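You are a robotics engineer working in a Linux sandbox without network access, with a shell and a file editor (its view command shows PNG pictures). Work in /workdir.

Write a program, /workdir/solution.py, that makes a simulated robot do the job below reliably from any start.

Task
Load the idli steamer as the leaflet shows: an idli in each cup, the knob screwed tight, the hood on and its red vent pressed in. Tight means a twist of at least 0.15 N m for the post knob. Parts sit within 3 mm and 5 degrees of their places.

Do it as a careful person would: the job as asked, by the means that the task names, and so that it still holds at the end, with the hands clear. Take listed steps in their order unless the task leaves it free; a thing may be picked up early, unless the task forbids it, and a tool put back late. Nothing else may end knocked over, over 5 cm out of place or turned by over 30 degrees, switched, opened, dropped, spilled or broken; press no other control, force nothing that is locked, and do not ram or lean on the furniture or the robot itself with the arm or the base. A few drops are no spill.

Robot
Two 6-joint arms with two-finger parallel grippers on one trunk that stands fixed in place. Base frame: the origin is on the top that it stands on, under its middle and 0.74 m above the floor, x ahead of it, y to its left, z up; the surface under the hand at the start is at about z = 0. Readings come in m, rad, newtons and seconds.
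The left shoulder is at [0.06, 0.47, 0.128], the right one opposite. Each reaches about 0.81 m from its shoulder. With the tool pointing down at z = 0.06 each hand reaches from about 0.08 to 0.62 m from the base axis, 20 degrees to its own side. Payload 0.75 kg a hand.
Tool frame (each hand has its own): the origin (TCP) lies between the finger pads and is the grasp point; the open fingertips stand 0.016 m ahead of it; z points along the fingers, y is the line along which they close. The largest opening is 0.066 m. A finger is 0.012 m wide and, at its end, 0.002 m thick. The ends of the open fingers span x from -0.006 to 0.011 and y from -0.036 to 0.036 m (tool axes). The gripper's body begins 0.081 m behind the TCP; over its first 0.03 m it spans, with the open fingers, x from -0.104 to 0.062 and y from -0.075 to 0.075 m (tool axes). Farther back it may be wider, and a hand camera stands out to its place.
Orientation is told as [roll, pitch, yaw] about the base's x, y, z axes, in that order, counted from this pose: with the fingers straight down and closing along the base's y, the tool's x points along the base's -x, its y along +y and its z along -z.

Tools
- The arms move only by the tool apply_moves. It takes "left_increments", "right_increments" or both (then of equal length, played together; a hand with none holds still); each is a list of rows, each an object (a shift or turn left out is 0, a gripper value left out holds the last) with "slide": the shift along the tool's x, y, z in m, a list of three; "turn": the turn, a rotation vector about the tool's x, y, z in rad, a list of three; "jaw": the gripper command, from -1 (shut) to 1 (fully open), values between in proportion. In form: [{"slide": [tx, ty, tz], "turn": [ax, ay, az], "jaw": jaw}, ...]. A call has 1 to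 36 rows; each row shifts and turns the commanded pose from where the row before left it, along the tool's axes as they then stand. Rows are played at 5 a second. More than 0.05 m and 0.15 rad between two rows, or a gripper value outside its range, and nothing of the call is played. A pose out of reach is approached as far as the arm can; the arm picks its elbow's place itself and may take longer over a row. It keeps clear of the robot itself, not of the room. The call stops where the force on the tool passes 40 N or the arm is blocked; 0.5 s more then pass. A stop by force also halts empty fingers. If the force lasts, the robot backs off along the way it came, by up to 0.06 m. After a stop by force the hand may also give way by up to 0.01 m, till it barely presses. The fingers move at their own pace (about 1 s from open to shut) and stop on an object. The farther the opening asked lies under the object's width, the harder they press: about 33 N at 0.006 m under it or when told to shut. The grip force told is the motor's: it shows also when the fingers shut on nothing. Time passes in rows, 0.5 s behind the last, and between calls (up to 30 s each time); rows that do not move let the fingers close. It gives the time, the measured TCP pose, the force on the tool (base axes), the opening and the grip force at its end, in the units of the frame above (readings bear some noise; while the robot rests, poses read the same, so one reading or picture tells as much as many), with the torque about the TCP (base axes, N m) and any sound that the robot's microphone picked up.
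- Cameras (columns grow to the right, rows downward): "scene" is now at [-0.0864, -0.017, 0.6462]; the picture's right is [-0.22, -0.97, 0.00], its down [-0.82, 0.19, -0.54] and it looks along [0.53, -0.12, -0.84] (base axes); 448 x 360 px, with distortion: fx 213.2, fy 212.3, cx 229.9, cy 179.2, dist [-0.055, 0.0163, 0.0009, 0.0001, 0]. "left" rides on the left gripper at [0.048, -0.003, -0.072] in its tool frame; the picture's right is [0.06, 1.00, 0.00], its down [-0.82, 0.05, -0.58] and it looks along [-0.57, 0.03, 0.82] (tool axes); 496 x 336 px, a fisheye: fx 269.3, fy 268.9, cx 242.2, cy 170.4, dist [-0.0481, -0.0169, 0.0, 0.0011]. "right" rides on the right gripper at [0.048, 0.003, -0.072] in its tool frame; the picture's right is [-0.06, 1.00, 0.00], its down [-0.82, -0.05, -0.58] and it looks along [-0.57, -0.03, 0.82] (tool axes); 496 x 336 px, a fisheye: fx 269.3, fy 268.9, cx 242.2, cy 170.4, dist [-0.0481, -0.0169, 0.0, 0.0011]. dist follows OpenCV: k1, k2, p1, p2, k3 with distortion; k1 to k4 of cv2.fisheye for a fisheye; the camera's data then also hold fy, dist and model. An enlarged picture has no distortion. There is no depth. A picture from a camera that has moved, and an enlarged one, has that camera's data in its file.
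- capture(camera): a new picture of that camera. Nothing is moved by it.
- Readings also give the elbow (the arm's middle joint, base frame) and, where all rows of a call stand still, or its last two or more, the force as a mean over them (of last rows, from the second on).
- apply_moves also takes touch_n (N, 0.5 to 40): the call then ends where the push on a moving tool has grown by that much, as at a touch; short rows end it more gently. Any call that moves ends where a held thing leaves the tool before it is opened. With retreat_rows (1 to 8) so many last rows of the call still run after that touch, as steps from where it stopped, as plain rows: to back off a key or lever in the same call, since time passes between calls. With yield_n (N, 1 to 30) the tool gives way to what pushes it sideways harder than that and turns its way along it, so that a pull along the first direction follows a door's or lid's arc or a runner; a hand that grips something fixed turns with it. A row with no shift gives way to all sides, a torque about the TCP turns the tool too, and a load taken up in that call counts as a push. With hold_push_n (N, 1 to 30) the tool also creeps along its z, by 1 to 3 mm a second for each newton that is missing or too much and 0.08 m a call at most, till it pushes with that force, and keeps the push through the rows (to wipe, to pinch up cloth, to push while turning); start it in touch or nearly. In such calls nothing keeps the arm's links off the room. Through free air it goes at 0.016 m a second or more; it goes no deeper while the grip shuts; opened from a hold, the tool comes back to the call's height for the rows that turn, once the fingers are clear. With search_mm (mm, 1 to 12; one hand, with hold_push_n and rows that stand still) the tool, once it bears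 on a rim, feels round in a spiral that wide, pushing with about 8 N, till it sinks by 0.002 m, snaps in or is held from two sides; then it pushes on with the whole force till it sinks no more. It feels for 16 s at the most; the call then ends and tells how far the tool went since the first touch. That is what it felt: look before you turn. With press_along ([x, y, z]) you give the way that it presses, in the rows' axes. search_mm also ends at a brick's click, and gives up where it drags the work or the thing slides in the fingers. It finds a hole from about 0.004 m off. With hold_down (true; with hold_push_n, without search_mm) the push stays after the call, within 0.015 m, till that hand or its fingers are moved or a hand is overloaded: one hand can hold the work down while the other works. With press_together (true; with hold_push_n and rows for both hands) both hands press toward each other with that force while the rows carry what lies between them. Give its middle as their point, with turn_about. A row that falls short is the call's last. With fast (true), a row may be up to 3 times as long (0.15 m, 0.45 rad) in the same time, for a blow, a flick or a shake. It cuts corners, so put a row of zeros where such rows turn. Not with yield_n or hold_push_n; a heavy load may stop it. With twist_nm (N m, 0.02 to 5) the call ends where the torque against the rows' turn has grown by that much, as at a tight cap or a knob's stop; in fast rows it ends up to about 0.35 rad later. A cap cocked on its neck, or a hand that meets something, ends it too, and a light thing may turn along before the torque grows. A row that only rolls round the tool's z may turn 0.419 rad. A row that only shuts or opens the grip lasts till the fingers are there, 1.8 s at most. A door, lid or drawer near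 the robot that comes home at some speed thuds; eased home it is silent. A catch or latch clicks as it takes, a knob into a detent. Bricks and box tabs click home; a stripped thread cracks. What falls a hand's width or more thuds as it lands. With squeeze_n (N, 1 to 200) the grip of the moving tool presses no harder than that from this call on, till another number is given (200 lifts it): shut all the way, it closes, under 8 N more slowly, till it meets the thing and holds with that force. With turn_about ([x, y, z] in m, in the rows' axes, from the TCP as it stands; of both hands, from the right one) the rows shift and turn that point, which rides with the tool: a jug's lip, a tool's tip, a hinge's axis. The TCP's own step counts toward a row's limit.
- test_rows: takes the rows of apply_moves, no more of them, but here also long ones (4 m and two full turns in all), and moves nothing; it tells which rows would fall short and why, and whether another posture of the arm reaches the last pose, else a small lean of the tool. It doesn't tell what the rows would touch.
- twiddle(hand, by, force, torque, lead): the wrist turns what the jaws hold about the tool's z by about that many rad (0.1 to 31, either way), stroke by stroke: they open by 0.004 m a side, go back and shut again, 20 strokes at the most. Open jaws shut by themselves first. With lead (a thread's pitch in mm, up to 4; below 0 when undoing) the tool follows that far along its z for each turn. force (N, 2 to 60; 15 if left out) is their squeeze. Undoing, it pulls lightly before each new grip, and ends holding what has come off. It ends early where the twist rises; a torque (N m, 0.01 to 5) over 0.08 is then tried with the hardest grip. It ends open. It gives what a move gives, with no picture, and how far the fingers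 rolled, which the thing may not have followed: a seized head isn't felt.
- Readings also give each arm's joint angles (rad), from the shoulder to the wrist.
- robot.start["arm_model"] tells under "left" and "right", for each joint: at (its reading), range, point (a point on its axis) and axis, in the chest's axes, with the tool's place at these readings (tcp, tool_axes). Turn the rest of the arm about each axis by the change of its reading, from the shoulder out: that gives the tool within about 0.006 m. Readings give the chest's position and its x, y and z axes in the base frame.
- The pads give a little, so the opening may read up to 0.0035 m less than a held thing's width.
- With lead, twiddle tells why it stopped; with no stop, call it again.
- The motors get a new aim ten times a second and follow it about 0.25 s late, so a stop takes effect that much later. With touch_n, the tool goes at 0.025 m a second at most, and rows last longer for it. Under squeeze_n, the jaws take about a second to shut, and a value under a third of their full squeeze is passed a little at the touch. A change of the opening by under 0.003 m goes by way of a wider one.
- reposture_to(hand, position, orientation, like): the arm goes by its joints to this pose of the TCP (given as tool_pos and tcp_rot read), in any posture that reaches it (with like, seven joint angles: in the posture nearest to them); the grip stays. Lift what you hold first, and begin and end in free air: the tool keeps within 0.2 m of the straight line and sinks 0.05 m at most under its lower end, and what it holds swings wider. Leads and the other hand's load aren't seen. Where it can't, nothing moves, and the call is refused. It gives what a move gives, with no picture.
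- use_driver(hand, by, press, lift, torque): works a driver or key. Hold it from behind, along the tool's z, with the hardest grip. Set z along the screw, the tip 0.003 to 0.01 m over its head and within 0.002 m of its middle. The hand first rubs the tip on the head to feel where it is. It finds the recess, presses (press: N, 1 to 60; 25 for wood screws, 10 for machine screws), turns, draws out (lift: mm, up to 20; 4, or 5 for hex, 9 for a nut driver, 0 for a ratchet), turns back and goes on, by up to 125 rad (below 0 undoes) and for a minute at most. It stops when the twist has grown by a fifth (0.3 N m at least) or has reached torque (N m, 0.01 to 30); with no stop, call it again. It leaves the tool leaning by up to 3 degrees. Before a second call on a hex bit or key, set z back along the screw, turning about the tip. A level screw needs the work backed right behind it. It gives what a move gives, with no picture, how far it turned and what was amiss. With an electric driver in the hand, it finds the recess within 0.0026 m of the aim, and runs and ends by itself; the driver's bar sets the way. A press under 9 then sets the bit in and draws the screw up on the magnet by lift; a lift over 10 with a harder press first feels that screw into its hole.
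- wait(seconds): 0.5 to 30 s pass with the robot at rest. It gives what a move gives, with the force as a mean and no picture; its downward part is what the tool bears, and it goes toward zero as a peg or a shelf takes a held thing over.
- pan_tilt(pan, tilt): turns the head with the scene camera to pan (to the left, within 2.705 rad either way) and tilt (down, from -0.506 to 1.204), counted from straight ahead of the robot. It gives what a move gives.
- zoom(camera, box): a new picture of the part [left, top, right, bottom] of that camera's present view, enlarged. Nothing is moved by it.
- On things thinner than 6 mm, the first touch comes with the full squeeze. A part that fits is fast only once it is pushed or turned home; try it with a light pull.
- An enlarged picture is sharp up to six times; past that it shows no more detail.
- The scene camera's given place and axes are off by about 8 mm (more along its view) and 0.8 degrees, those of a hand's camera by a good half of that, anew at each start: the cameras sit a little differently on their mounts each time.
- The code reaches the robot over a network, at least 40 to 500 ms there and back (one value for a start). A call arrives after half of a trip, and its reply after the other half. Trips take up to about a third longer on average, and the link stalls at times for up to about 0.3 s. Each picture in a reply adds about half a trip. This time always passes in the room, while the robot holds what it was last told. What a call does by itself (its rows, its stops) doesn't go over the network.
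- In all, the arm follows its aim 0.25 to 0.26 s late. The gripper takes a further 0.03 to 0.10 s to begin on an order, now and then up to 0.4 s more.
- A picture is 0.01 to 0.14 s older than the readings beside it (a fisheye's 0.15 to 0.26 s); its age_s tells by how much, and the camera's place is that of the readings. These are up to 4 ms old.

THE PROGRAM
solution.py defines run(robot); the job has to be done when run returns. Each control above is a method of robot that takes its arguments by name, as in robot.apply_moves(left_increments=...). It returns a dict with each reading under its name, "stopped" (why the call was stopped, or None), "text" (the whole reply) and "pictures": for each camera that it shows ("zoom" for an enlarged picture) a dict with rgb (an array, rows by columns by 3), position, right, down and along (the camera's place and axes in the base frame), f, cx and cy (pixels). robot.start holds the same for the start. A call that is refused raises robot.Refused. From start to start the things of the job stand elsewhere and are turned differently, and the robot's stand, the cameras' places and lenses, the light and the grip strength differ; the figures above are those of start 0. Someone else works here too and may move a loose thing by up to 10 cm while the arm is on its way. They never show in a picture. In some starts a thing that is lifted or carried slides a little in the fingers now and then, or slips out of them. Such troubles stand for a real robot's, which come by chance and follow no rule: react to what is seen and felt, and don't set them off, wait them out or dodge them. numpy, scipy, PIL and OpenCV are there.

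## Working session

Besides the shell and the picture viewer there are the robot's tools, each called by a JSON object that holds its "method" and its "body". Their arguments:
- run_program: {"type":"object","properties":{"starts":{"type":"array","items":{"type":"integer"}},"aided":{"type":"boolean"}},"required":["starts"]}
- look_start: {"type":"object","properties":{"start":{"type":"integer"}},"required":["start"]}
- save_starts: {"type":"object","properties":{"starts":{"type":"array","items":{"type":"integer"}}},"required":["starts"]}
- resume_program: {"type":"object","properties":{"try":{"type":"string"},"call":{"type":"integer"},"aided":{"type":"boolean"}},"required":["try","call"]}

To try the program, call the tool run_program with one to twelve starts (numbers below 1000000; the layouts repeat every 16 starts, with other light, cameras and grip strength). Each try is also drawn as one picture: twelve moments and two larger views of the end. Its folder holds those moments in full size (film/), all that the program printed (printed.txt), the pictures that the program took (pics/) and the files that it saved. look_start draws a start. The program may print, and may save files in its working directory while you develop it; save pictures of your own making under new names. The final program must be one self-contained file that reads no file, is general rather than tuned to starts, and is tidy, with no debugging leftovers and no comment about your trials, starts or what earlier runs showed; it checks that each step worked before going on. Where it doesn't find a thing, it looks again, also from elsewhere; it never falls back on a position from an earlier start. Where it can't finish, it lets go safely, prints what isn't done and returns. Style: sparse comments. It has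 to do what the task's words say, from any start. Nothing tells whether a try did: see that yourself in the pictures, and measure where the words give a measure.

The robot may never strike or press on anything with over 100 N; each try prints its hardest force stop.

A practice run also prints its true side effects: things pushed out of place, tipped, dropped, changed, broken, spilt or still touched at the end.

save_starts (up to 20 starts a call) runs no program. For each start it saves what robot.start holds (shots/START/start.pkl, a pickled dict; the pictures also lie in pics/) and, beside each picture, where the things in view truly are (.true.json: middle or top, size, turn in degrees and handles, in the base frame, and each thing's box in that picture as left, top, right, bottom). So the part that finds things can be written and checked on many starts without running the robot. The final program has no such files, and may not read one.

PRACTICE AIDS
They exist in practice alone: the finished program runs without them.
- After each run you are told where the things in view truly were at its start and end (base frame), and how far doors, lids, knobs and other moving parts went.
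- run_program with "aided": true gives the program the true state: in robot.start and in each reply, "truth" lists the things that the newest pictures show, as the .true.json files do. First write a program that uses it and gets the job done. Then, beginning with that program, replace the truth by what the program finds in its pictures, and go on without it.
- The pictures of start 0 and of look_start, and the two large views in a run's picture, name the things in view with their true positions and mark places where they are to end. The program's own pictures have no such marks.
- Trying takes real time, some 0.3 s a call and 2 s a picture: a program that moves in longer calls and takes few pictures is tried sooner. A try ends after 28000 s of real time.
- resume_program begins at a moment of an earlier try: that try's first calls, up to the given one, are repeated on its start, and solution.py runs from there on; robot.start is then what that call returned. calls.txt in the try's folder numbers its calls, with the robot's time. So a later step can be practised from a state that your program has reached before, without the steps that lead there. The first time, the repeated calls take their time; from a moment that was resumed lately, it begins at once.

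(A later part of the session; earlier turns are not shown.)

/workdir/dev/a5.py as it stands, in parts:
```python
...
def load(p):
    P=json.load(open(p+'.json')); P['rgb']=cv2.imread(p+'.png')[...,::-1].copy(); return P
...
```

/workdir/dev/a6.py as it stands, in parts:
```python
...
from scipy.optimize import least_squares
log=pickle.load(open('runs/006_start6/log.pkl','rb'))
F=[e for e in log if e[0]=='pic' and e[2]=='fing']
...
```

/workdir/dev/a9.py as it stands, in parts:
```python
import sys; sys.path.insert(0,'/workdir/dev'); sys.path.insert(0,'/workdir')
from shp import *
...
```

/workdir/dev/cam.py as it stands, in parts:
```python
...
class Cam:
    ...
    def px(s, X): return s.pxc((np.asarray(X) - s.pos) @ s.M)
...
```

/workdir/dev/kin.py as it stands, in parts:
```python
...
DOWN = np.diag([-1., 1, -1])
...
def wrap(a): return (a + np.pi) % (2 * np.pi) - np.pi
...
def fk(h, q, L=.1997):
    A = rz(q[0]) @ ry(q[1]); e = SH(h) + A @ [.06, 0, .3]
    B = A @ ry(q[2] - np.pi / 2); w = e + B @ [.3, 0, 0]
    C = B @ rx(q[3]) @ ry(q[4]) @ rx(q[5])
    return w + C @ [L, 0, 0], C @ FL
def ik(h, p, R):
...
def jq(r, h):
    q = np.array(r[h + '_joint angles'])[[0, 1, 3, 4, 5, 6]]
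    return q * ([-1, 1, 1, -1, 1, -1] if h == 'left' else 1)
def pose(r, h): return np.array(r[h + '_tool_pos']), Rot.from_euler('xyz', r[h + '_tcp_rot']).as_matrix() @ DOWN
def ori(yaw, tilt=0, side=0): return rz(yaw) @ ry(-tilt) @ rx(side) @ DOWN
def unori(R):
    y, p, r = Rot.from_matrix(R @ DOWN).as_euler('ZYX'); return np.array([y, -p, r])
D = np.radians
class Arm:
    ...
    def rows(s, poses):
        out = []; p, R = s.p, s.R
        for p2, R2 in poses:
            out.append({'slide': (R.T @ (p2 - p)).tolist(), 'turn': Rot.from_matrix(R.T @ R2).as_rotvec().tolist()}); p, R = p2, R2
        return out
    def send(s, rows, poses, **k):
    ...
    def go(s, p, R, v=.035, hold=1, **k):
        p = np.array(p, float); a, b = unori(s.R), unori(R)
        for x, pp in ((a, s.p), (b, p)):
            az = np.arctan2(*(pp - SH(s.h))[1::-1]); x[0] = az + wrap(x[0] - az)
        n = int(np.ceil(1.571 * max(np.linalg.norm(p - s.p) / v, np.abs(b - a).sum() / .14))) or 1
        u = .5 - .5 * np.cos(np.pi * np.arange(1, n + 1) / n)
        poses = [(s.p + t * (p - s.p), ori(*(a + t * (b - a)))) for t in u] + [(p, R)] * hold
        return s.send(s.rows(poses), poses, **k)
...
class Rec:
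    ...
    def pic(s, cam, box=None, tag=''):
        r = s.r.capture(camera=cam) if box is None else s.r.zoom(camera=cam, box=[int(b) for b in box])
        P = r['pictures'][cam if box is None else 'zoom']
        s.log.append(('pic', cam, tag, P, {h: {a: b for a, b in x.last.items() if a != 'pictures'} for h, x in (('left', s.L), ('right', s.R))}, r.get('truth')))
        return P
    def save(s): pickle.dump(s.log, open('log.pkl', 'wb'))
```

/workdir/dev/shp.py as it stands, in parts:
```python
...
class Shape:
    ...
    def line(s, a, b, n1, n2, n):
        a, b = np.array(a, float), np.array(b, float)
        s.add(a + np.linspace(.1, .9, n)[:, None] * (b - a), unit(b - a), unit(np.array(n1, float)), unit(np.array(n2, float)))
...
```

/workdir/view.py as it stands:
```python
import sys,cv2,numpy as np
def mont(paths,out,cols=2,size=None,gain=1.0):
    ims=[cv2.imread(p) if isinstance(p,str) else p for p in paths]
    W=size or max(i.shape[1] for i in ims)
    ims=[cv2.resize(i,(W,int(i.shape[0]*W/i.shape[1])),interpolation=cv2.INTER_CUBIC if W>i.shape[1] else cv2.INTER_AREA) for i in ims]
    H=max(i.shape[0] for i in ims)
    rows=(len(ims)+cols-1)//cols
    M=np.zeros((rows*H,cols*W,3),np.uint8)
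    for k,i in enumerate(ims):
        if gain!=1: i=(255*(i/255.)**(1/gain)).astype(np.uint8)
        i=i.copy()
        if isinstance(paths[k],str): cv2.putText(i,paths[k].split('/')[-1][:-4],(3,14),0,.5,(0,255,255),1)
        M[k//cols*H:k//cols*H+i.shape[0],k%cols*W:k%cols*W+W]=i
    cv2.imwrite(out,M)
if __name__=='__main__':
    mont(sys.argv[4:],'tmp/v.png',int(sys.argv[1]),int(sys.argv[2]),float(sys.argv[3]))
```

View /workdir/tmp/v.png

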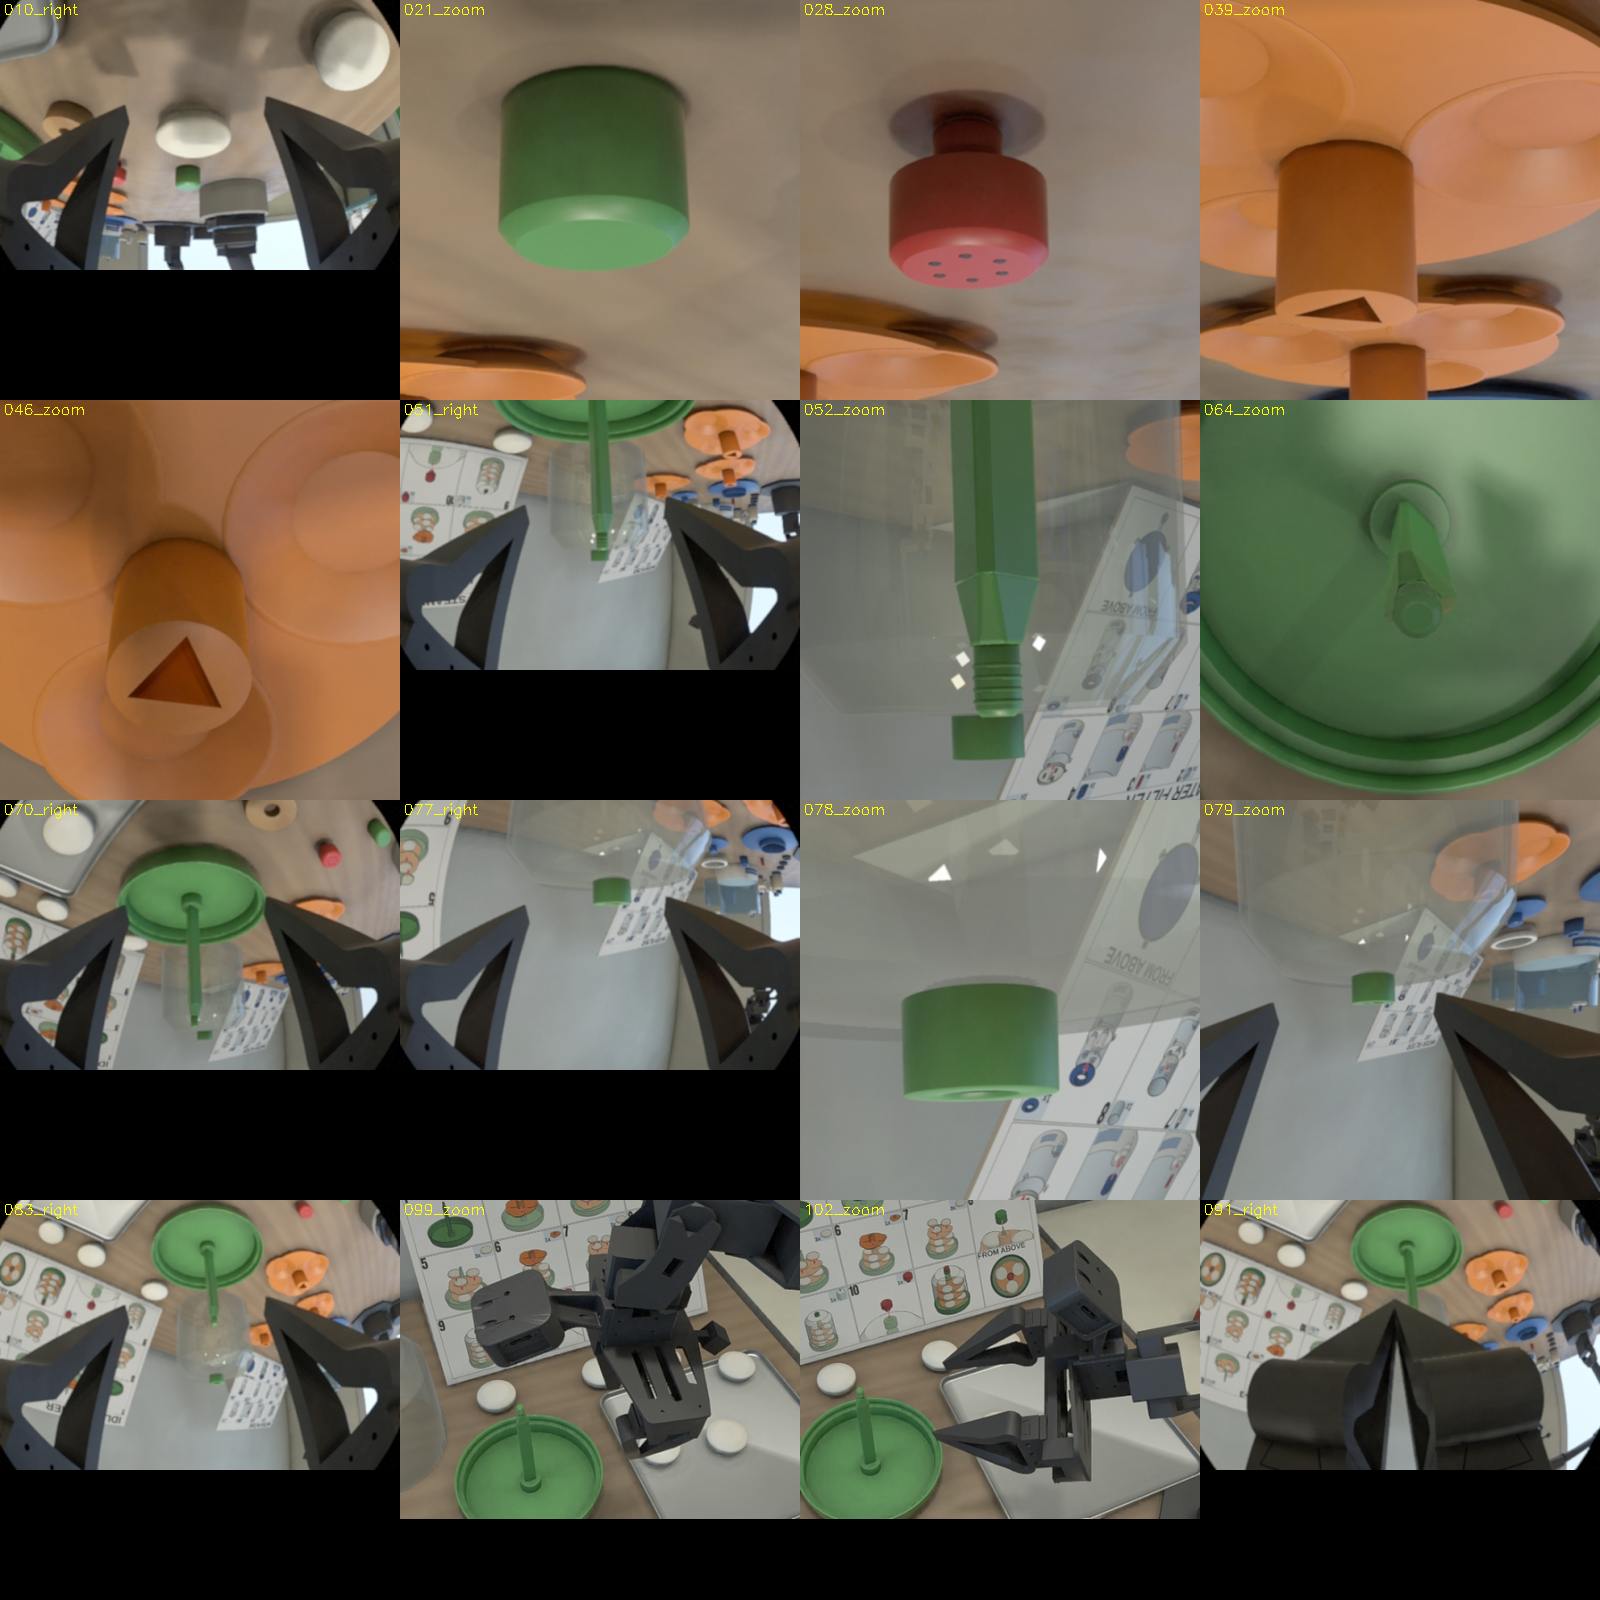

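```bash
cd /workdir && cat > dev/b1.py <<'EOF'
import sys; sys.path.insert(0,'/workdir/dev'); sys.path.insert(0,'/workdir')
from shp import *
np.set_printoptions(linewidth=200,suppress=True)
import matplotlib; matplotlib.use('Agg'); import matplotlib.pyplot as plt
fig,ax=plt.subplots(3,6,figsize=(18,9))
for k,run in enumerate(('005_start0','005_start6','006_start6')):
    log=pickle.load(open(f'runs/{run}/log.pkl','rb'))
    mv=[e for e in log if e[0]=='move' and e[1]=='right' and not e[4]['stopped']]
    C=[];Q=[];Dv=[]
    for a,b in zip(mv,mv[1:]):
        qc=ik('right',b[2],b[3]); q=ik('right',*pose(b[4],'right'))
        ua,ub=unori(a[3]),unori(b[3])
        ua[0]=ub[0]+wrap(ua[0]-ub[0])
        qp=ik('right',b[2]+.2*(a[2]-b[2]),ori(*(ub+.2*(ua-ub))))
        if qc is None or q is None or qp is None or q[4]<.3: continue
        C.append(qc);Q.append(q);Dv.append(qc-qp)
    C,Q,Dv=map(np.array,(C,Q,Dv))
    for j in range(6):
        ax[k,j].scatter(np.arcsinh(Dv[:,j]/.005),(C-Q)[:,j]*1000,c=Q[:,1],s=12); ax[k,j].grid()
plt.tight_layout(); plt.savefig('tmp/v.png',dpi=75)
EOF
python3 dev/b1.py
```

```text
Traceback (most recent call last):
  File "/workdir/dev/b1.py", line 4, in <module>
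    import matplotlib; matplotlib.use('Agg'); import matplotlib.pyplot as plt
    ^^^^^^^^^^^^^^^^^
ModuleNotFoundError: No module named 'matplotlib'
```

```bash
cd /workdir && cat >> view.py <<'EOF'
def scatter(x,y,c=None,title='',W=300,H=260,line=False):
    im=np.full((H,W,3),255,np.uint8); x,y=np.asarray(x,float),np.asarray(y,float)
    lo,hi=np.array([x.min(),y.min()]),np.array([x.max(),y.max()]); pad=(hi-lo)*.06+1e-9; lo,hi=lo-pad,hi+pad
    f=lambda a,b:(int((a-lo[0])/(hi[0]-lo[0])*W),int(H-(b-lo[1])/(hi[1]-lo[1])*H))
    cv2.line(im,f(lo[0],0),f(hi[0],0),(180,180,180)); cv2.line(im,f(0,lo[1]),f(0,hi[1]),(180,180,180))
    c=np.zeros(len(x)) if c is None else (np.asarray(c,float)-np.min(c))/(np.ptp(c)+1e-9)
    for a,b,k in zip(x,y,c): cv2.circle(im,f(a,b),2,(int(255*(1-k)),0,int(255*k)),-1)
    cv2.putText(im,'%s y %.3g..%.3g'%(title,y.min(),y.max()),(3,12),0,.45,(0,0,0)); cv2.putText(im,'x %.3g..%.3g'%(x.min(),x.max()),(3,H-4),0,.45,(0,0,0)); cv2.rectangle(im,(0,0),(W-1,H-1),(0,0,0))
    return im
EOF
python3 - <<'EOF'
s=open('/workdir/dev/b1.py').read()
s=s.replace("import matplotlib; matplotlib.use('Agg'); import matplotlib.pyplot as plt\nfig,ax=plt.subplots(3,6,figsize=(18,9))","from view import *\nims=[]")
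s=s.replace("ax[k,j].scatter(np.arcsinh(Dv[:,j]/.005),(C-Q)[:,j]*1000,c=Q[:,1],s=12); ax[k,j].grid()","ims.append(scatter(np.arcsinh(Dv[:,j]/.005),(C-Q)[:,j]*1000,Q[:,1],'j%d'%j,250,230))")
s=s.replace("plt.tight_layout(); plt.savefig('tmp/v.png',dpi=75)","mont(ims,'tmp/v.png',6)")
open('/workdir/dev/b1.py','w').write(s)
EOF
python3 dev/b1.py
```

```text
(no output)
```

View /workdir/tmp/v.png

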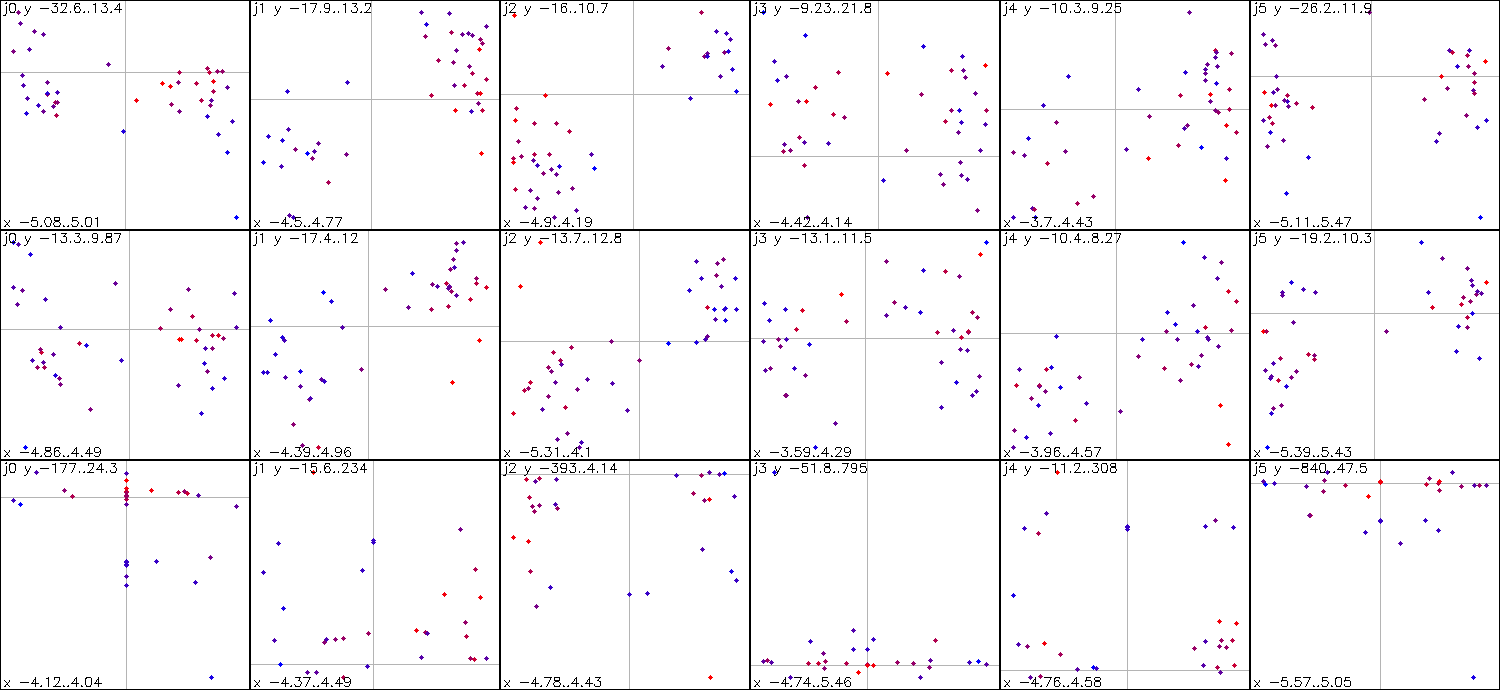

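```bash
cd /workdir && cat > dev/e3.py <<'EOF'
def run(robot):
    c = Rec(robot); A = c.R; L = c.L
    c.log.append(('truth', robot.start.get('truth')))
    def repo(a, p, R):
        r = robot.reposture_to(hand=a.h, position=list(map(float, p)), orientation=Rot.from_matrix(R @ DOWN).as_euler('xyz').tolist())
        a.p, a.R, a.last = np.array(p, float), R, r
        print(r['text'][:600]); c.log.append(('repo', a.h, a.p, a.R, {k: v for k, v in r.items() if k != 'pictures'}))
    repo(A, [.28, -.22, .25], ori(D(50), D(10)))
    repo(L, [.28, .30, .28], ori(D(-40), D(20)))
    q0 = ik('right', A.p, A.R)
    def to(q, n=1, hold=0):
        qa = ik('right', A.p, A.R)
        poses = [fk('right', qa + (q - qa) * t) for t in .5 - .5 * np.cos(np.pi * np.arange(1, n + 1) / n)]
        poses += poses[-1:] * hold
        return A.send(A.rows(poses), poses)
    for k in list(range(1, 9)) + list(range(7, -9, -1)) + list(range(-7, 1)):
        to(q0 + .003 * k * np.array([1, 1, -1, 1, 1, 1]))
    rng = np.random.default_rng(1)
    for k in range(36):
        s = [.15, .03, .015][k % 3]
        q = (q0 if k % 3 == 0 else ik('right', A.p, A.R)) + rng.uniform(-1, 1, 6) * s * ([1, .7, .7, 3, 2, 3] if k % 3 == 0 else 1)
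        to(q, 14 if k % 3 == 0 else 2)
        if k % 4 == 0:
            r = robot.wait(seconds=1.5); c.log.append(('wait', 'right', A.p, A.R, {k: v for k, v in r.items() if k != 'pictures'}))
    L.go([.28, .10, .30], ori(D(-90), D(45)))
    for yaw in (0, 45, 90, 135, 180):
        A.go([.28, -.22, .22], ori(D(yaw)))
        u = Cam(c.pic('left')).px(A.p + [0, 0, .09]); c.pic('left', [u[0] - 110, max(u[1] - 100, 0), u[0] + 110, u[1] + 100], tag='grip')
    A.go([.28, -.22, .25], ori(D(90)))
    A.go([.28, -.15, .33], ori(D(90), D(90)))
    u = Cam(c.pic('left')).px(A.p - A.R[:, 2] * .09); c.pic('left', [u[0] - 110, max(u[1] - 100, 0), u[0] + 110, u[1] + 100], tag='grip')
    c.save()
EOF
cat dev/kin.py dev/cam.py dev/e3.py > solution.py
```

```text
(no output)
```

{"method": "run_program", "body": {"starts": [6]}}

```text
start 6: the program ran to its end; ended at 141 s after 99 calls; force stops 0; side effects: none; picture: runs/007_start6/film.png
truly, at the start (base frame, m): steamer dish middle [0.325, -0.11, 0.079], turned -90.0 degrees; idli mould middle [0.229, 0.06, 0.021], turned -90.0 degrees; idli middle [0.308, -0.277, 0.015], turned 50.0 degrees; idli middle [0.084, -0.164, 0.011], turned 148.0 degrees; idli middle [0.014, -0.262, 0.011], turned -161.0 degrees; idli mould middle [0.25, 0.217, 0.021], turned -55.0 degrees; idli middle [0.459, -0.258, 0.011], turned 5.0 degrees; idli middle [0.29, -0.365, 0.015], turned -90.0 degrees; idli middle [0.393, -0.442, 0.015], turned -118.0 degrees; idli mould middle [0.42, 0.244, 0.021], turned -102.0 degrees; idli middle [0.445, -0.35, 0.013], turned -29.0 degrees; idli middle [0.135, -0.305, 0.013], turned 71.0 degrees; idli middle [0.472, -0.108, 0.011], turned 14.0 degrees; steamer hood middle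 [0.46, 0.05, 0.088], turned -90.0 degrees; post knob middle [0.076, -0.071, 0.011], turned -108.0 degrees; steam vent middle [0.155, -0.077, 0.012], turned -151.0 degrees
truly, at the end (base frame, m): steamer dish middle [0.325, -0.11, 0.079], turned -90.0 degrees; idli mould middle [0.229, 0.06, 0.021], turned -90.0 degrees; idli middle [0.308, -0.277, 0.015], turned 50.0 degrees; idli middle [0.084, -0.164, 0.011], turned 148.0 degrees; idli middle [0.014, -0.262, 0.011], turned -161.0 degrees; idli mould middle [0.25, 0.217, 0.021], turned -55.0 degrees; idli middle [0.459, -0.258, 0.011], turned 5.0 degrees; idli middle [0.29, -0.365, 0.015], turned -90.0 degrees; idli middle [0.393, -0.442, 0.015], turned -118.0 degrees; idli mould middle [0.42, 0.244, 0.021], turned -102.0 degrees; idli middle [0.445, -0.35, 0.013], turned -29.0 degrees; idli middle [0.135, -0.305, 0.013], turned 71.0 degrees; idli middle [0.472, -0.108, 0.011], turned 14.0 degrees; steamer hood middle [0.46, 0.05, 0.088], turned -90.0 degrees; post knob middle [0.076, -0.071, 0.011], turned -108.0 degrees; steam vent middle [0.155, -0.077, 0.012], turned -151.0 degrees
time_s: 1.4
left_tool_pos: [0.3443, 0.0739, 0.2171]
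left_tcp_rot: [0.012, 0.012, -0.005]
left_ft_force: [-2.7, 3.9, -2.5]
left_moment: [-0.09, -0.08, 0.01]
left_width: 0.0661
left_grasp_force: 0.2
left_joint angles: [0.948, 0.499, 0.0, 0.89, 0.003, 1.77, 0.941]
left_elbow: [0.1733, 0.311, 0.3612]
right_tool_pos: [0.2803, -0.2188, 0.2428]
right_tcp_rot: [0.0, -0.152, 0.871]
right_ft_force: [3.4, 2.0, 2.3]
right_moment: [-0.05, 0.1, -0.01]
right_width: 0.0659
right_grasp_force: 0.0
right_joint angles: [0.848, -0.183, 0.0, 1.733, 0.003, 1.442, -0.023]
right_elbow: [0.0626, -0.4677, 0.4357]
chest 
time_s: 3.4
left_tool_pos: [0.2803, 0.2992, 0.2755]
left_tcp_rot: [-0.004, -0.328, -0.693]
left_ft_force: [2.1, -1.6, 3.0]
left_moment: [0.07, 0.07, 0.06]
left_width: 0.0661
left_grasp_force: 0.1
left_joint angles: [0.646, -0.469, 0.0, 1.899, 0.019, 1.384, -0.049]
left_elbow: [-0.0065, 0.5187, 0.4221]
right_tool_pos: [0.2802, -0.2189, 0.2427]
right_tcp_rot: [0.0, -0.154, 0.871]
right_ft_force: [2.0, 2.9, 1.2]
right_moment: [-0.07, 0.1, -0.01]
right_width: 0.0659
right_grasp_force: 0.0
right_joint angles: [0.848, -0.185, 0.0, 1.735, 0.003, 1.44, -0.023]
right_elbow: [0.0612, -0.4664, 0.4342]
ch
solution.py:134: UserWarning: Gimbal lock detected. Setting third angle to zero since it is not possible to uniquely determine all angles.
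  A.go([.28, -.15, .33], ori(D(90), D(90)))
```

```bash
cd /workdir && cat > dev/b2.py <<'EOF'
import sys; sys.path.insert(0,'/workdir/dev'); sys.path.insert(0,'/workdir')
from shp import *
from view import *
np.set_printoptions(linewidth=200,suppress=True,precision=1)
log=pickle.load(open('runs/007_start6/log.pkl','rb'))
mv=[e for e in log if e[0] in('move','wait','repo') and e[1]=='right']
C=np.array([ik('right',e[2],e[3]) for e in mv]); Q=np.array([ik('right',*pose(e[4],'right')) for e in mv]); Qj=np.array([jq(e[4],'right') for e in mv])
print('ik-jq',((Q-Qj).mean(0)*1000),((Q-Qj).std(0)*1000))
ims=[scatter((C[:33,j]-C[0,j])*1000,(Qj[:33,j]-C[0,j])*1000,np.arange(33),'j%d'%j,250,250) for j in range(6)]
k=[i for i in range(33,len(mv)-7) if mv[i][0]=='move']
ims+=[scatter(np.arcsinh((C[k,j]-C[np.array(k)-1,j])/.01),(C-Qj)[k,j]*1000,np.arange(len(k))%3,'j%d'%j,250,250) for j in range(6)]
mont(ims,'tmp/v.png',6)
for i in range(33,len(mv)-7):
    if mv[i][0]=='wait': print('creep',(Qj[i]-Qj[i-1])*1000,'last move',(C[i-1]-C[i-2])*1000)
print(mv[5][4]['text'])
print([round(b[4]['time_s']-a[4]['time_s'],2) for a,b in zip(mv[:8],mv[1:])])
EOF
python3 dev/b2.py
```

```text
ik-jq [-0.  -1.6  1.9  0.1 -1.   0.9] [0.8 0.7 0.8 0.9 0.9 1. ]
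creep [ 0.  0. -2.  0.  0.  0.] last move [   3.5   94.6  -74.7  403.8 -112.9  -69. ]
creep [ 0.  0.  0. -2.  0.  0.] last move [ 27.7  13.5   2.5 -13.4 -20.4  28.2]
creep [-2.  0.  1.  0. -2.  0.] last move [-10.6   9.6   5.5   8.6  -9.3   9.1]
creep [1. 0. 0. 0. 0. 0.] last move [ 233.1   97.   -73.7 -780.2 -131.5  416.1]
creep [-2.  0. -1.  2.  2.  0.] last move [-23.6   8.   -7.2  13.5   9.2  -4.1]
creep [0. 0. 0. 0. 0. 0.] last move [ 2.6 10.2  6.8 -4.  -1.5 -4. ]
creep [0. 0. 0. 0. 0. 0.] last move [  84.9  105.7   -2.4  394.   130.3 -398.9]
creep [0. 0. 0. 0. 2. 0.] last move [-17.9  29.3  15.5  -8.4   8.5  -7.1]
creep [ 0.  0. -1.  0.  0.  0.] last move [ -4.1   7.8 -14.2  -1.6  -3.8  -0.7]
time_s: 7.4
left_tool_pos: [0.2798, 0.2994, 0.2749]
left_tcp_rot: [-0.005, -0.326, -0.693]
left_ft_force: [1.7, -1.3, 1.7]
left_moment: [0.06, 0.05, 0.05]
left_width: 0.0661
left_grasp_force: 0.1
left_joint angles: [0.646, -0.469, 0.0, 1.902, 0.021, 1.384, -0.049]
left_elbow: [-0.0076, 0.5215, 0.4191]
right_tool_pos: [0.274, -0.2157, 0.2433]
right_tcp_rot: [0.016, -0.145, 0.869]
right_ft_force: [-1.8, -2.3, -2.4]
right_moment: [0.07, -0.07, 0.03]
right_width: 0.0659
right_grasp_force: 0.0
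right_joint angles: [0.86, -0.183, 0.0, 1.731, 0.017, 1.45, -0.012]
right_elbow: [0.0612, -0.4664, 0.4342]
right joints allow a turn about the tool's z of: [2.967, -2.967]
chest position: [-0.0, -0.0002, 0.1279]
chest axes: [[1.0, 0.0, 0.0], [0.0, 1.0, 0.0], [0.0, 0.0, 1.0]]
head pan, tilt: [0.054, 1.075]
[2.8, 0.8, 0.8, 0.8, 0.8, 0.8, 0.8, 0.9]
```

View /workdir/tmp/v.png

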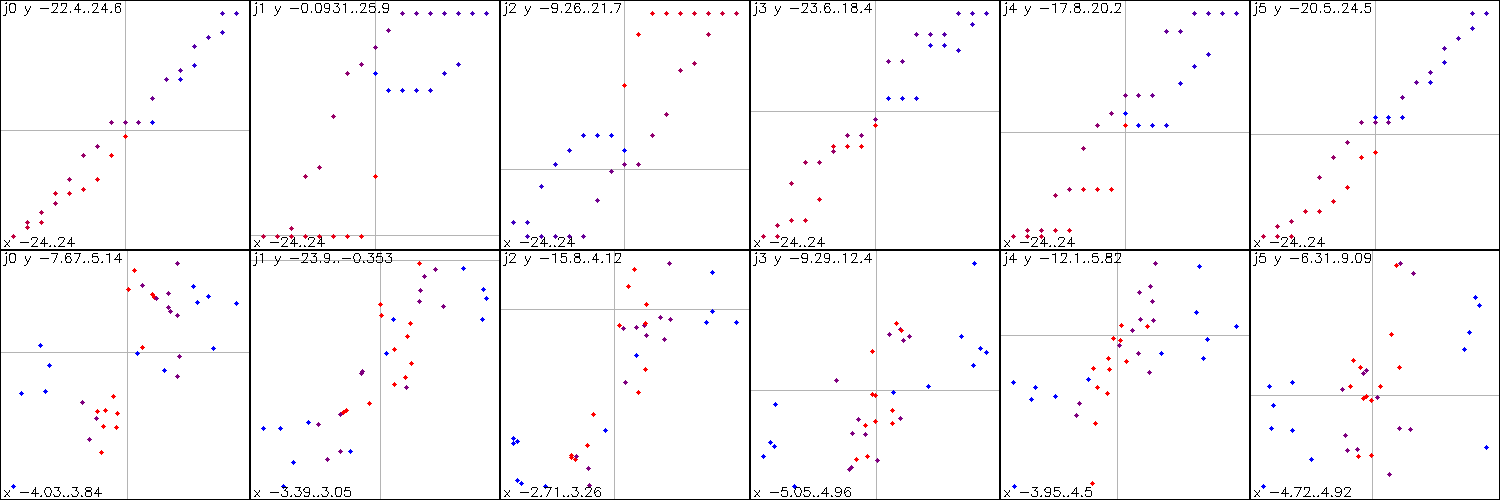

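```bash
cd /workdir && cat >> dev/b2.py <<'EOF'
print('cmd | pose-derived | joints')
for i in range(0,33): print('%5.0f'%((C[i,0]-C[0,0])*1000),(Q[i]-C[0])*1000,(Qj[i]-C[0])*1000, np.array(mv[i][4]['right_ft_force']))
for i in range(33,len(mv)-7): print(mv[i][0],(C[i]-C[i-1])*1000,(Q[i]-Q[i-1])*1000,(C[i]-Q[i])*1000)
EOF
python3 dev/b2.py | sed -n '32,200p'; grep -v "^$" runs/007_start6/calls.txt | sed -n 3,6p | cut -c1-400
```

```text
[2.8, 0.8, 0.8, 0.8, 0.8, 0.8, 0.8, 0.9]
cmd | pose-derived | joints
    0 [ 2.4 17.4  4.1 -1.2  1.   4.1] [ 1.6 18.9  2.7 -1.6  3.2  3.5] [3.4 2.  2.3]
    3 [ 2.2 14.9  6.4  1.9  0.3  3.5] [ 1.6 16.9  4.7  2.4  1.2  3.5] [ 0.4  0.5 -0.6]
    6 [ 2.4 15.1  6.2  1.8  0.3  3.7] [ 1.6 16.9  4.7  2.4  1.2  3.5] [ 0.3 -0.1 -0.4]
    9 [10.7 15.5  5.4  2.6  0.6 11.7] [10.6 16.9  4.7  2.4  1.2 10.5] [-0.8 -0.4 -0.7]
   12 [ 9.5 15.7  5.4 13.5  6.6 11.3] [10.6 16.9  2.7 12.4  8.2 10.5] [-1.7 -1.7 -2.2]
   15 [14.5 16.3  3.  12.7 10.4 16.4] [13.6 18.9  0.7 12.4 11.2 14.5] [-1.8 -2.3 -2.4]
   18 [19.3 18.7 -1.  12.  13.9 21.3] [19.6 19.9 -2.3 11.4 13.2 19.5] [-1.8 -2.3 -2.7]
   21 [21.2 24.7 -6.  14.7 19.9 22.9] [20.6 25.9 -7.3 16.4 20.2 21.5] [-0.9 -1.3 -1.8]
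   24 [23.4 25.3 -7.7 18.4 20.8 24.7] [24.6 25.9 -7.3 18.4 20.2 24.5] [-1.5 -1.5 -1.5]
   21 [23.2 25.5 -8.2 18.5 21.2 24.5] [24.6 25.9 -9.3 18.4 20.2 24.5] [-2.  -1.5 -1.8]
   18 [18.3 24.5 -6.7 19.1 18.7 19.5] [19.6 25.9 -9.3 18.4 20.2 19.5] [-1.1 -1.5 -0.5]
   15 [18.3 24.  -6.8 13.1 19.4 20.2] [17.6 25.9 -9.3 14.4 20.2 17.5] [-0.4 -0.5  0.3]
   12 [11.6 25.2 -8.5 14.1 17.  13.4] [12.6 25.9 -9.3 14.4 17.2 12.5] [1.2 0.  1. ]
    9 [ 9.7 25.1 -8.4 14.3 17.  11.5] [10.6 25.9 -9.3 14.4 17.2 10.5] [0.8 0.9 2.1]
    6 [ 7.5 23.4 -1.6  9.7  6.8  9.7] [ 6.6 25.9 -4.3  9.4  6.2  7.5] [1.8 2.9 1.4]
    3 [ 1.8 21.9  1.4 10.5  5.5  4. ] [ 1.6 23.9 -0.3  9.4  6.2  2.5] [2.2 3.  1.8]
    0 [ 2.7 21.5  2.3 -1.4  4.7  4.4] [ 1.6 21.9  0.7 -1.6  6.2  2.5] [1.6 2.3 0.2]
   -3 [ 2.  17.7  4.5 -4.2  0.3  4.1] [ 1.6 19.9  0.7 -4.6  3.2  2.5] [2.8 2.4 1.3]
   -6 [-2.8 16.1  6.4 -5.5 -0.1 -0.5] [-3.4 18.9  4.7 -4.6  1.2 -1.5] [2.3 2.1 1.6]
   -9 [-5.5 11.6  9.5 -8.8 -3.8 -3.7] [-5.4 13.9  7.7 -7.6 -2.8 -4.5] [3.1 3.1 1.1]
  -12 [-11.    7.6  15.1  -8.7 -10.4  -9.1] [-10.4   7.9  13.7  -9.6  -9.8  -8.5] [1.7 3.5 2. ]
  -15 [-14.6   5.3  17.2 -10.1 -12.4 -12.4] [-15.4   6.9  14.7  -9.6 -10.8 -15.5] [2.  2.7 1.1]
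  -18 [-17.1   0.2  19.6 -13.3 -14.9 -15.3] [-17.4   0.9  18.7 -13.6 -16.8 -17.5] [1.9 2.9 2.5]
  -21 [-19.   -1.4  23.3 -22.9 -17.4 -16.7] [-19.4  -0.1  21.7 -21.6 -16.8 -18.5] [2.  3.1 2.2]
  -24 [-21.3  -2.6  24.8 -24.5 -19.8 -18.7] [-22.4  -0.1  21.7 -23.6 -17.8 -20.5] [2.2 2.5 1.2]
  -21 [-21.2  -1.6  23.9 -24.2 -18.  -20.7] [-20.4  -0.1  21.7 -23.6 -17.8 -20.5] [3.1 2.7 1.9]
  -18 [-19.6  -2.5  24.3 -20.8 -17.3 -17.6] [-19.4  -0.1  21.7 -20.6 -17.8 -20.5] [ 1.9  1.  -1.2]
  -15 [-14.5  -2.   23.5 -20.3 -16.9 -14.7] [-13.4  -0.1  21.7 -20.6 -16.8 -15.5] [ 1.   0.8 -0.9]
  -12 [-14.6  -1.7  23.9 -16.6 -17.3 -13.4] [-13.4  -0.1  21.7 -16.6 -16.8 -15.5] [-0.2  0.9 -0.4]
   -9 [-12.3  -2.9  23.4  -7.3 -10.3 -11.5] [-12.4  -0.1  21.7  -6.6  -9.8 -13.5] [ 0.2 -2.3 -2.6]
   -6 [-10.1  -2.5  22.6  -5.6  -9.8  -9.6] [-10.4  -0.1  21.7  -6.6  -9.8 -10.5] [-1.6 -1.  -1.6]
   -3 [ -4.5  -2.8  20.4  -6.6 -11.3  -2.9] [-5.4 -0.1 18.7 -6.6 -9.8 -4.5] [-2.3 -2.8 -2.2]
    0 [-3.   5.2 12.9 -3.1 -0.6 -1.9] [-1.4  6.9 11.7 -2.6  1.2 -3.5] [-2.1 -2.9 -2.6]
move [   3.5   94.6  -74.7  403.8 -112.9  -69. ] [   6.6   94.2  -74.1  395.6 -108.8  -63.2] [ -0.1  -4.8 -13.5  11.3  -3.5  -3.9]
wait [0. 0. 0. 0. 0. 0.] [ 0.1  0.6 -1.5 -0.  -0.2  0.1] [ -0.2  -5.4 -12.1  11.4  -3.3  -4. ]
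move [ 19.7  -5.4   3.  -28.3  15.2   2.3] [ 17.   -0.5   0.1 -18.3  13.5  -0.2] [  2.5 -10.4  -9.2   1.3  -1.6  -1.5]
move [ -5.1   8.7  -5.9  -1.4 -11.   -2.9] [-0.1  4.8 -3.5 -0.3 -2.3 -3. ] [ -2.5  -6.5 -11.6   0.1 -10.2  -1.3]
move [-107.1 -147.7  130.2 -571.7   99.8  502.3] [-108.9 -138.2  121.3 -566.5   87.4  497. ] [ -0.7 -16.   -2.7  -5.    2.1   4. ]
move [ 27.7  13.5   2.5 -13.4 -20.4  28.2] [ 21.6   0.9   2.  -11.8 -12.7  24. ] [ 5.5 -3.5 -2.2 -6.6 -5.6  8.2]
wait [0. 0. 0. 0. 0. 0.] [ 0.  -0.   1.  -0.  -1.   0.2] [ 5.5 -3.4 -3.2 -6.5 -4.6  8. ]
move [  0.5 -11.5   3.7   8.3   3.4  12.5] [ 2.7 -1.1  1.8  3.6  0.4 12.7] [  3.3 -13.9  -1.3  -1.8  -1.6   7.8]
move [ -77.3   54.   -67.3 -191.2  110.7 -156. ] [ -72.8   39.   -51.8 -184.6  102.8 -148.8] [ -1.3   1.1 -16.8  -8.4   6.3   0.6]
move [  5.6 -14.4  20.4   0.6   0.7  15.2] [0.4 1.  1.4 0.3 7.5 6.3] [  3.8 -14.3   2.2  -8.1  -0.5   9.4]
move [-10.6   9.6   5.5   8.6  -9.3   9.1] [-0.6 -0.3  5.7 -0.3 -3.8 16.7] [-6.1 -4.4  2.   0.8 -6.   1.8]
wait [0. 0. 0. 0. 0. 0.] [-1.4  0.8  1.6 -0.3 -0.6 -1.1] [-4.7 -5.1  0.4  1.2 -5.4  3. ]
move [  50.5  -89.1   57.2  709.9  149.7 -366.9] [  42.7  -79.1   60.7  709.2  142.  -361.7] [  3.2 -15.1  -3.    1.8   2.4  -2.3]
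move [-13.6 -29.6   8.7  13.2  20.1 -13.1] [ -7.8 -29.    9.4   9.4  16.  -11.5] [ -2.6 -15.7  -3.6   5.7   6.5  -3.8]
move [ -8.5   4.2   9.2  13.9 -10.5  -0.5] [-7.9 -0.   8.5 14.4 -2.6 -1.8] [ -3.2 -11.5  -2.9   5.2  -1.4  -2.6]
move [ 233.1   97.   -73.7 -780.2 -131.5  416.1] [ 226.6   86.8  -61.3 -767.6 -129.4  406.3] [  3.3  -1.2 -15.4  -7.5  -3.4   7.2]
wait [0. 0. 0. 0. 0. 0.] [ 0.6  1.2 -1.7 -0.3 -0.1  0.7] [  2.7  -2.4 -13.7  -7.1  -3.3   6.5]
move [ 19.6  23.1   9.6 -15.3  16.1 -17.3] [ 17.3  21.3  -0.7 -13.5   7.1 -11. ] [ 5.  -0.6 -3.4 -8.9  5.7  0.2]
move [  9.9 -13.1   9.8 -10.1  -3.7  -5.5] [ 11.5  -0.3   9.1 -12.7   1.   -6.1] [  3.5 -13.4  -2.7  -6.2   1.    0.7]
move [ -90.6  -61.3  -60.     8.5 -258.9 -425.3] [ -84.6  -54.   -45.7    2.1 -254.7 -425.1] [ -2.5 -20.6 -16.9   0.2  -3.2   0.5]
move [-23.6   8.   -7.2  13.5   9.2  -4.1] [-23.7  -0.3  -6.7  16.5   2.2  -2.9] [ -2.4 -12.3 -17.4  -2.8   3.8  -0.7]
wait [0. 0. 0. 0. 0. 0.] [-0.  -0.7 -0.7  0.3 -0.5  0.3] [ -2.3 -11.6 -16.8  -3.1   4.3  -1. ]
move [11.   4.   9.3 -4.7  1.3 -9.1] [  6.1   0.5  -1.3  -3.8   3.  -13.6] [ 2.6 -8.1 -6.2 -4.1  2.6  3.5]
move [104.1   1.6 -31.4  51.9 -13.4 321. ] [106.9   1.4 -21.4  46.4  -8.9 320.4] [ -0.2  -7.9 -16.2   1.4  -1.8   4.1]
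move [ 11.9 -22.3  -7.4  -4.7   9.9  -2.6] [ 6.4 -9.6 -7.5  2.1  5.2  0.1] [  5.2 -20.5 -16.2  -5.5   2.9   1.4]
move [ 2.6 10.2  6.8 -4.  -1.5 -4. ] [ 3.9 -0.1 -0.2 -2.8 -0.1 -2. ] [  3.9 -10.3  -9.2  -6.7   1.5  -0.6]
wait [0. 0. 0. 0. 0. 0.] [ 1.1  0.   0.  -2.5  0.8  1.6] [  2.8 -10.3  -9.2  -4.2   0.7  -2.2]
move [-280.4    3.7    6.3  225.6   24.8 -161.2] [-270.5   -3.4    4.   216.3   26.2 -158.2] [-7.1 -3.2 -6.9  5.1 -0.7 -5.2]
move [28.3 16.5 17.5 15.6  5.8 25.1] [23.2 13.2 13.4 14.2  3.7 24.5] [-1.9  0.1 -2.9  6.5  1.4 -4.7]
move [  5.7   0.  -12.7  -0.3  -8.6 -11. ] [  2.1   4.1   0.2   7.7  -4.7 -16.3] [  1.7  -4.  -15.7  -1.5  -2.5   0.6]
move [  84.9  105.7   -2.4  394.   130.3 -398.9] [  82.2  103.9   -3.2  392.   127.8 -396.8] [  4.4  -2.2 -15.    0.4   0.   -1.5]
wait [0. 0. 0. 0. 0. 0.] [ 0.2  0.7 -1.8 -0.1  1.   0.4] [  4.2  -2.9 -13.2   0.5  -0.9  -1.9]
move [ 27.9  -5.9 -12.3  20.8 -22.5  14. ] [ 30.4   0.8  -9.7  15.5 -19.2  14.4] [  1.7  -9.6 -15.8   5.8  -4.3  -2.3]
move [-9.4 -3.2 -8.  10.2 -3.3 14.2] [-4.1  0.1 -9.1  9.7 -6.8  8.1] [ -3.6 -13.  -14.7   6.3  -0.8   3.9]
move [  17.2  -10.1   67.9 -444.9  -52.2  684.4] [  14.2   -5.8   56.6 -437.1  -49.5  691.7] [ -0.6 -17.2  -3.4  -1.4  -3.5  -3.4]
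move [-17.9  29.3  15.5  -8.4   8.5  -7.1] [-13.8  13.8  14.5  -6.6   5.4  -5.8] [-4.8 -1.7 -2.3 -3.2 -0.5 -4.8]
wait [0. 0. 0. 0. 0. 0.] [ 0.2  1.   1.4 -0.9  1.2  0.5] [-5.  -2.7 -3.7 -2.3 -1.7 -5.2]
move [ -3.6   0.1 -14.5  -0.2  14.1  -6.4] [-5.2  2.2 -3.4 -0.8 10.4 -6.2] [ -3.3  -4.8 -14.9  -1.7   2.1  -5.5]
move [  58.4  -82.1  -66.6  545.  -249.9 -560.1] [  53.5  -65.4  -68.5  538.8 -237.5 -557.2] [  1.5 -21.4 -12.9   4.5 -10.3  -8.4]
move [ 29.9 -14.3  20.9   6.3  18.4   7.8] [ 30.7 -16.5  10.7   6.2   6.4   3.7] [  0.7 -19.2  -2.7   4.7   1.7  -4.2]
move [ -4.1   7.8 -14.2  -1.6  -3.8  -0.7] [ 0.1 -0.3 -1.  -0.2  1.2  0.6] [ -3.5 -11.  -15.9   3.3  -3.3  -5.5]
wait [0. 0. 0. 0. 0. 0.] [ 0.3  0.1 -1.8 -0.  -0.4  0.2] [ -3.8 -11.1 -14.2   3.3  -3.   -5.7]
move [-212.   -39.8   67.3 -470.3  450.4  264.3] [-213.6  -34.6   52.9 -460.9  445.1  256. ] [ -2.2 -16.2   0.2  -6.    2.3   2.7]
move [ 21.7  13.9   6.1 -12.7  17.  -14.9] [ 18.3  -1.6  10.7 -13.4  15.   -8.7] [ 1.2 -0.7 -4.4 -5.4  4.3 -3.5]
move [-12.7  13.9   1.2   8.2   0.9   3.3] [-9.2 11.4 -0.5  4.   4.8 -0.4] [-2.4  1.8 -2.7 -1.1  0.3  0.3]
3 4.2 s apply_moves
4 5.0 s apply_moves
5 5.8 s apply_moves
6 6.6 s apply_moves
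```

```bash
cd /workdir && cat > dev/b3.py <<'EOF'
import sys; sys.path.insert(0,'/workdir/dev'); sys.path.insert(0,'/workdir')
from shp import *
from view import *
log=pickle.load(open('runs/007_start6/log.pkl','rb'))
E=[e for e in log if e[0]=='pic' and e[2]=='grip']
ims=[(255*(e[3]['rgb'][...,::-1]/255.)**.6).astype(np.uint8) for e in E]
mont(ims,'tmp/v.png',3)
EOF
python3 dev/b3.py
```

```text
(no output)
```

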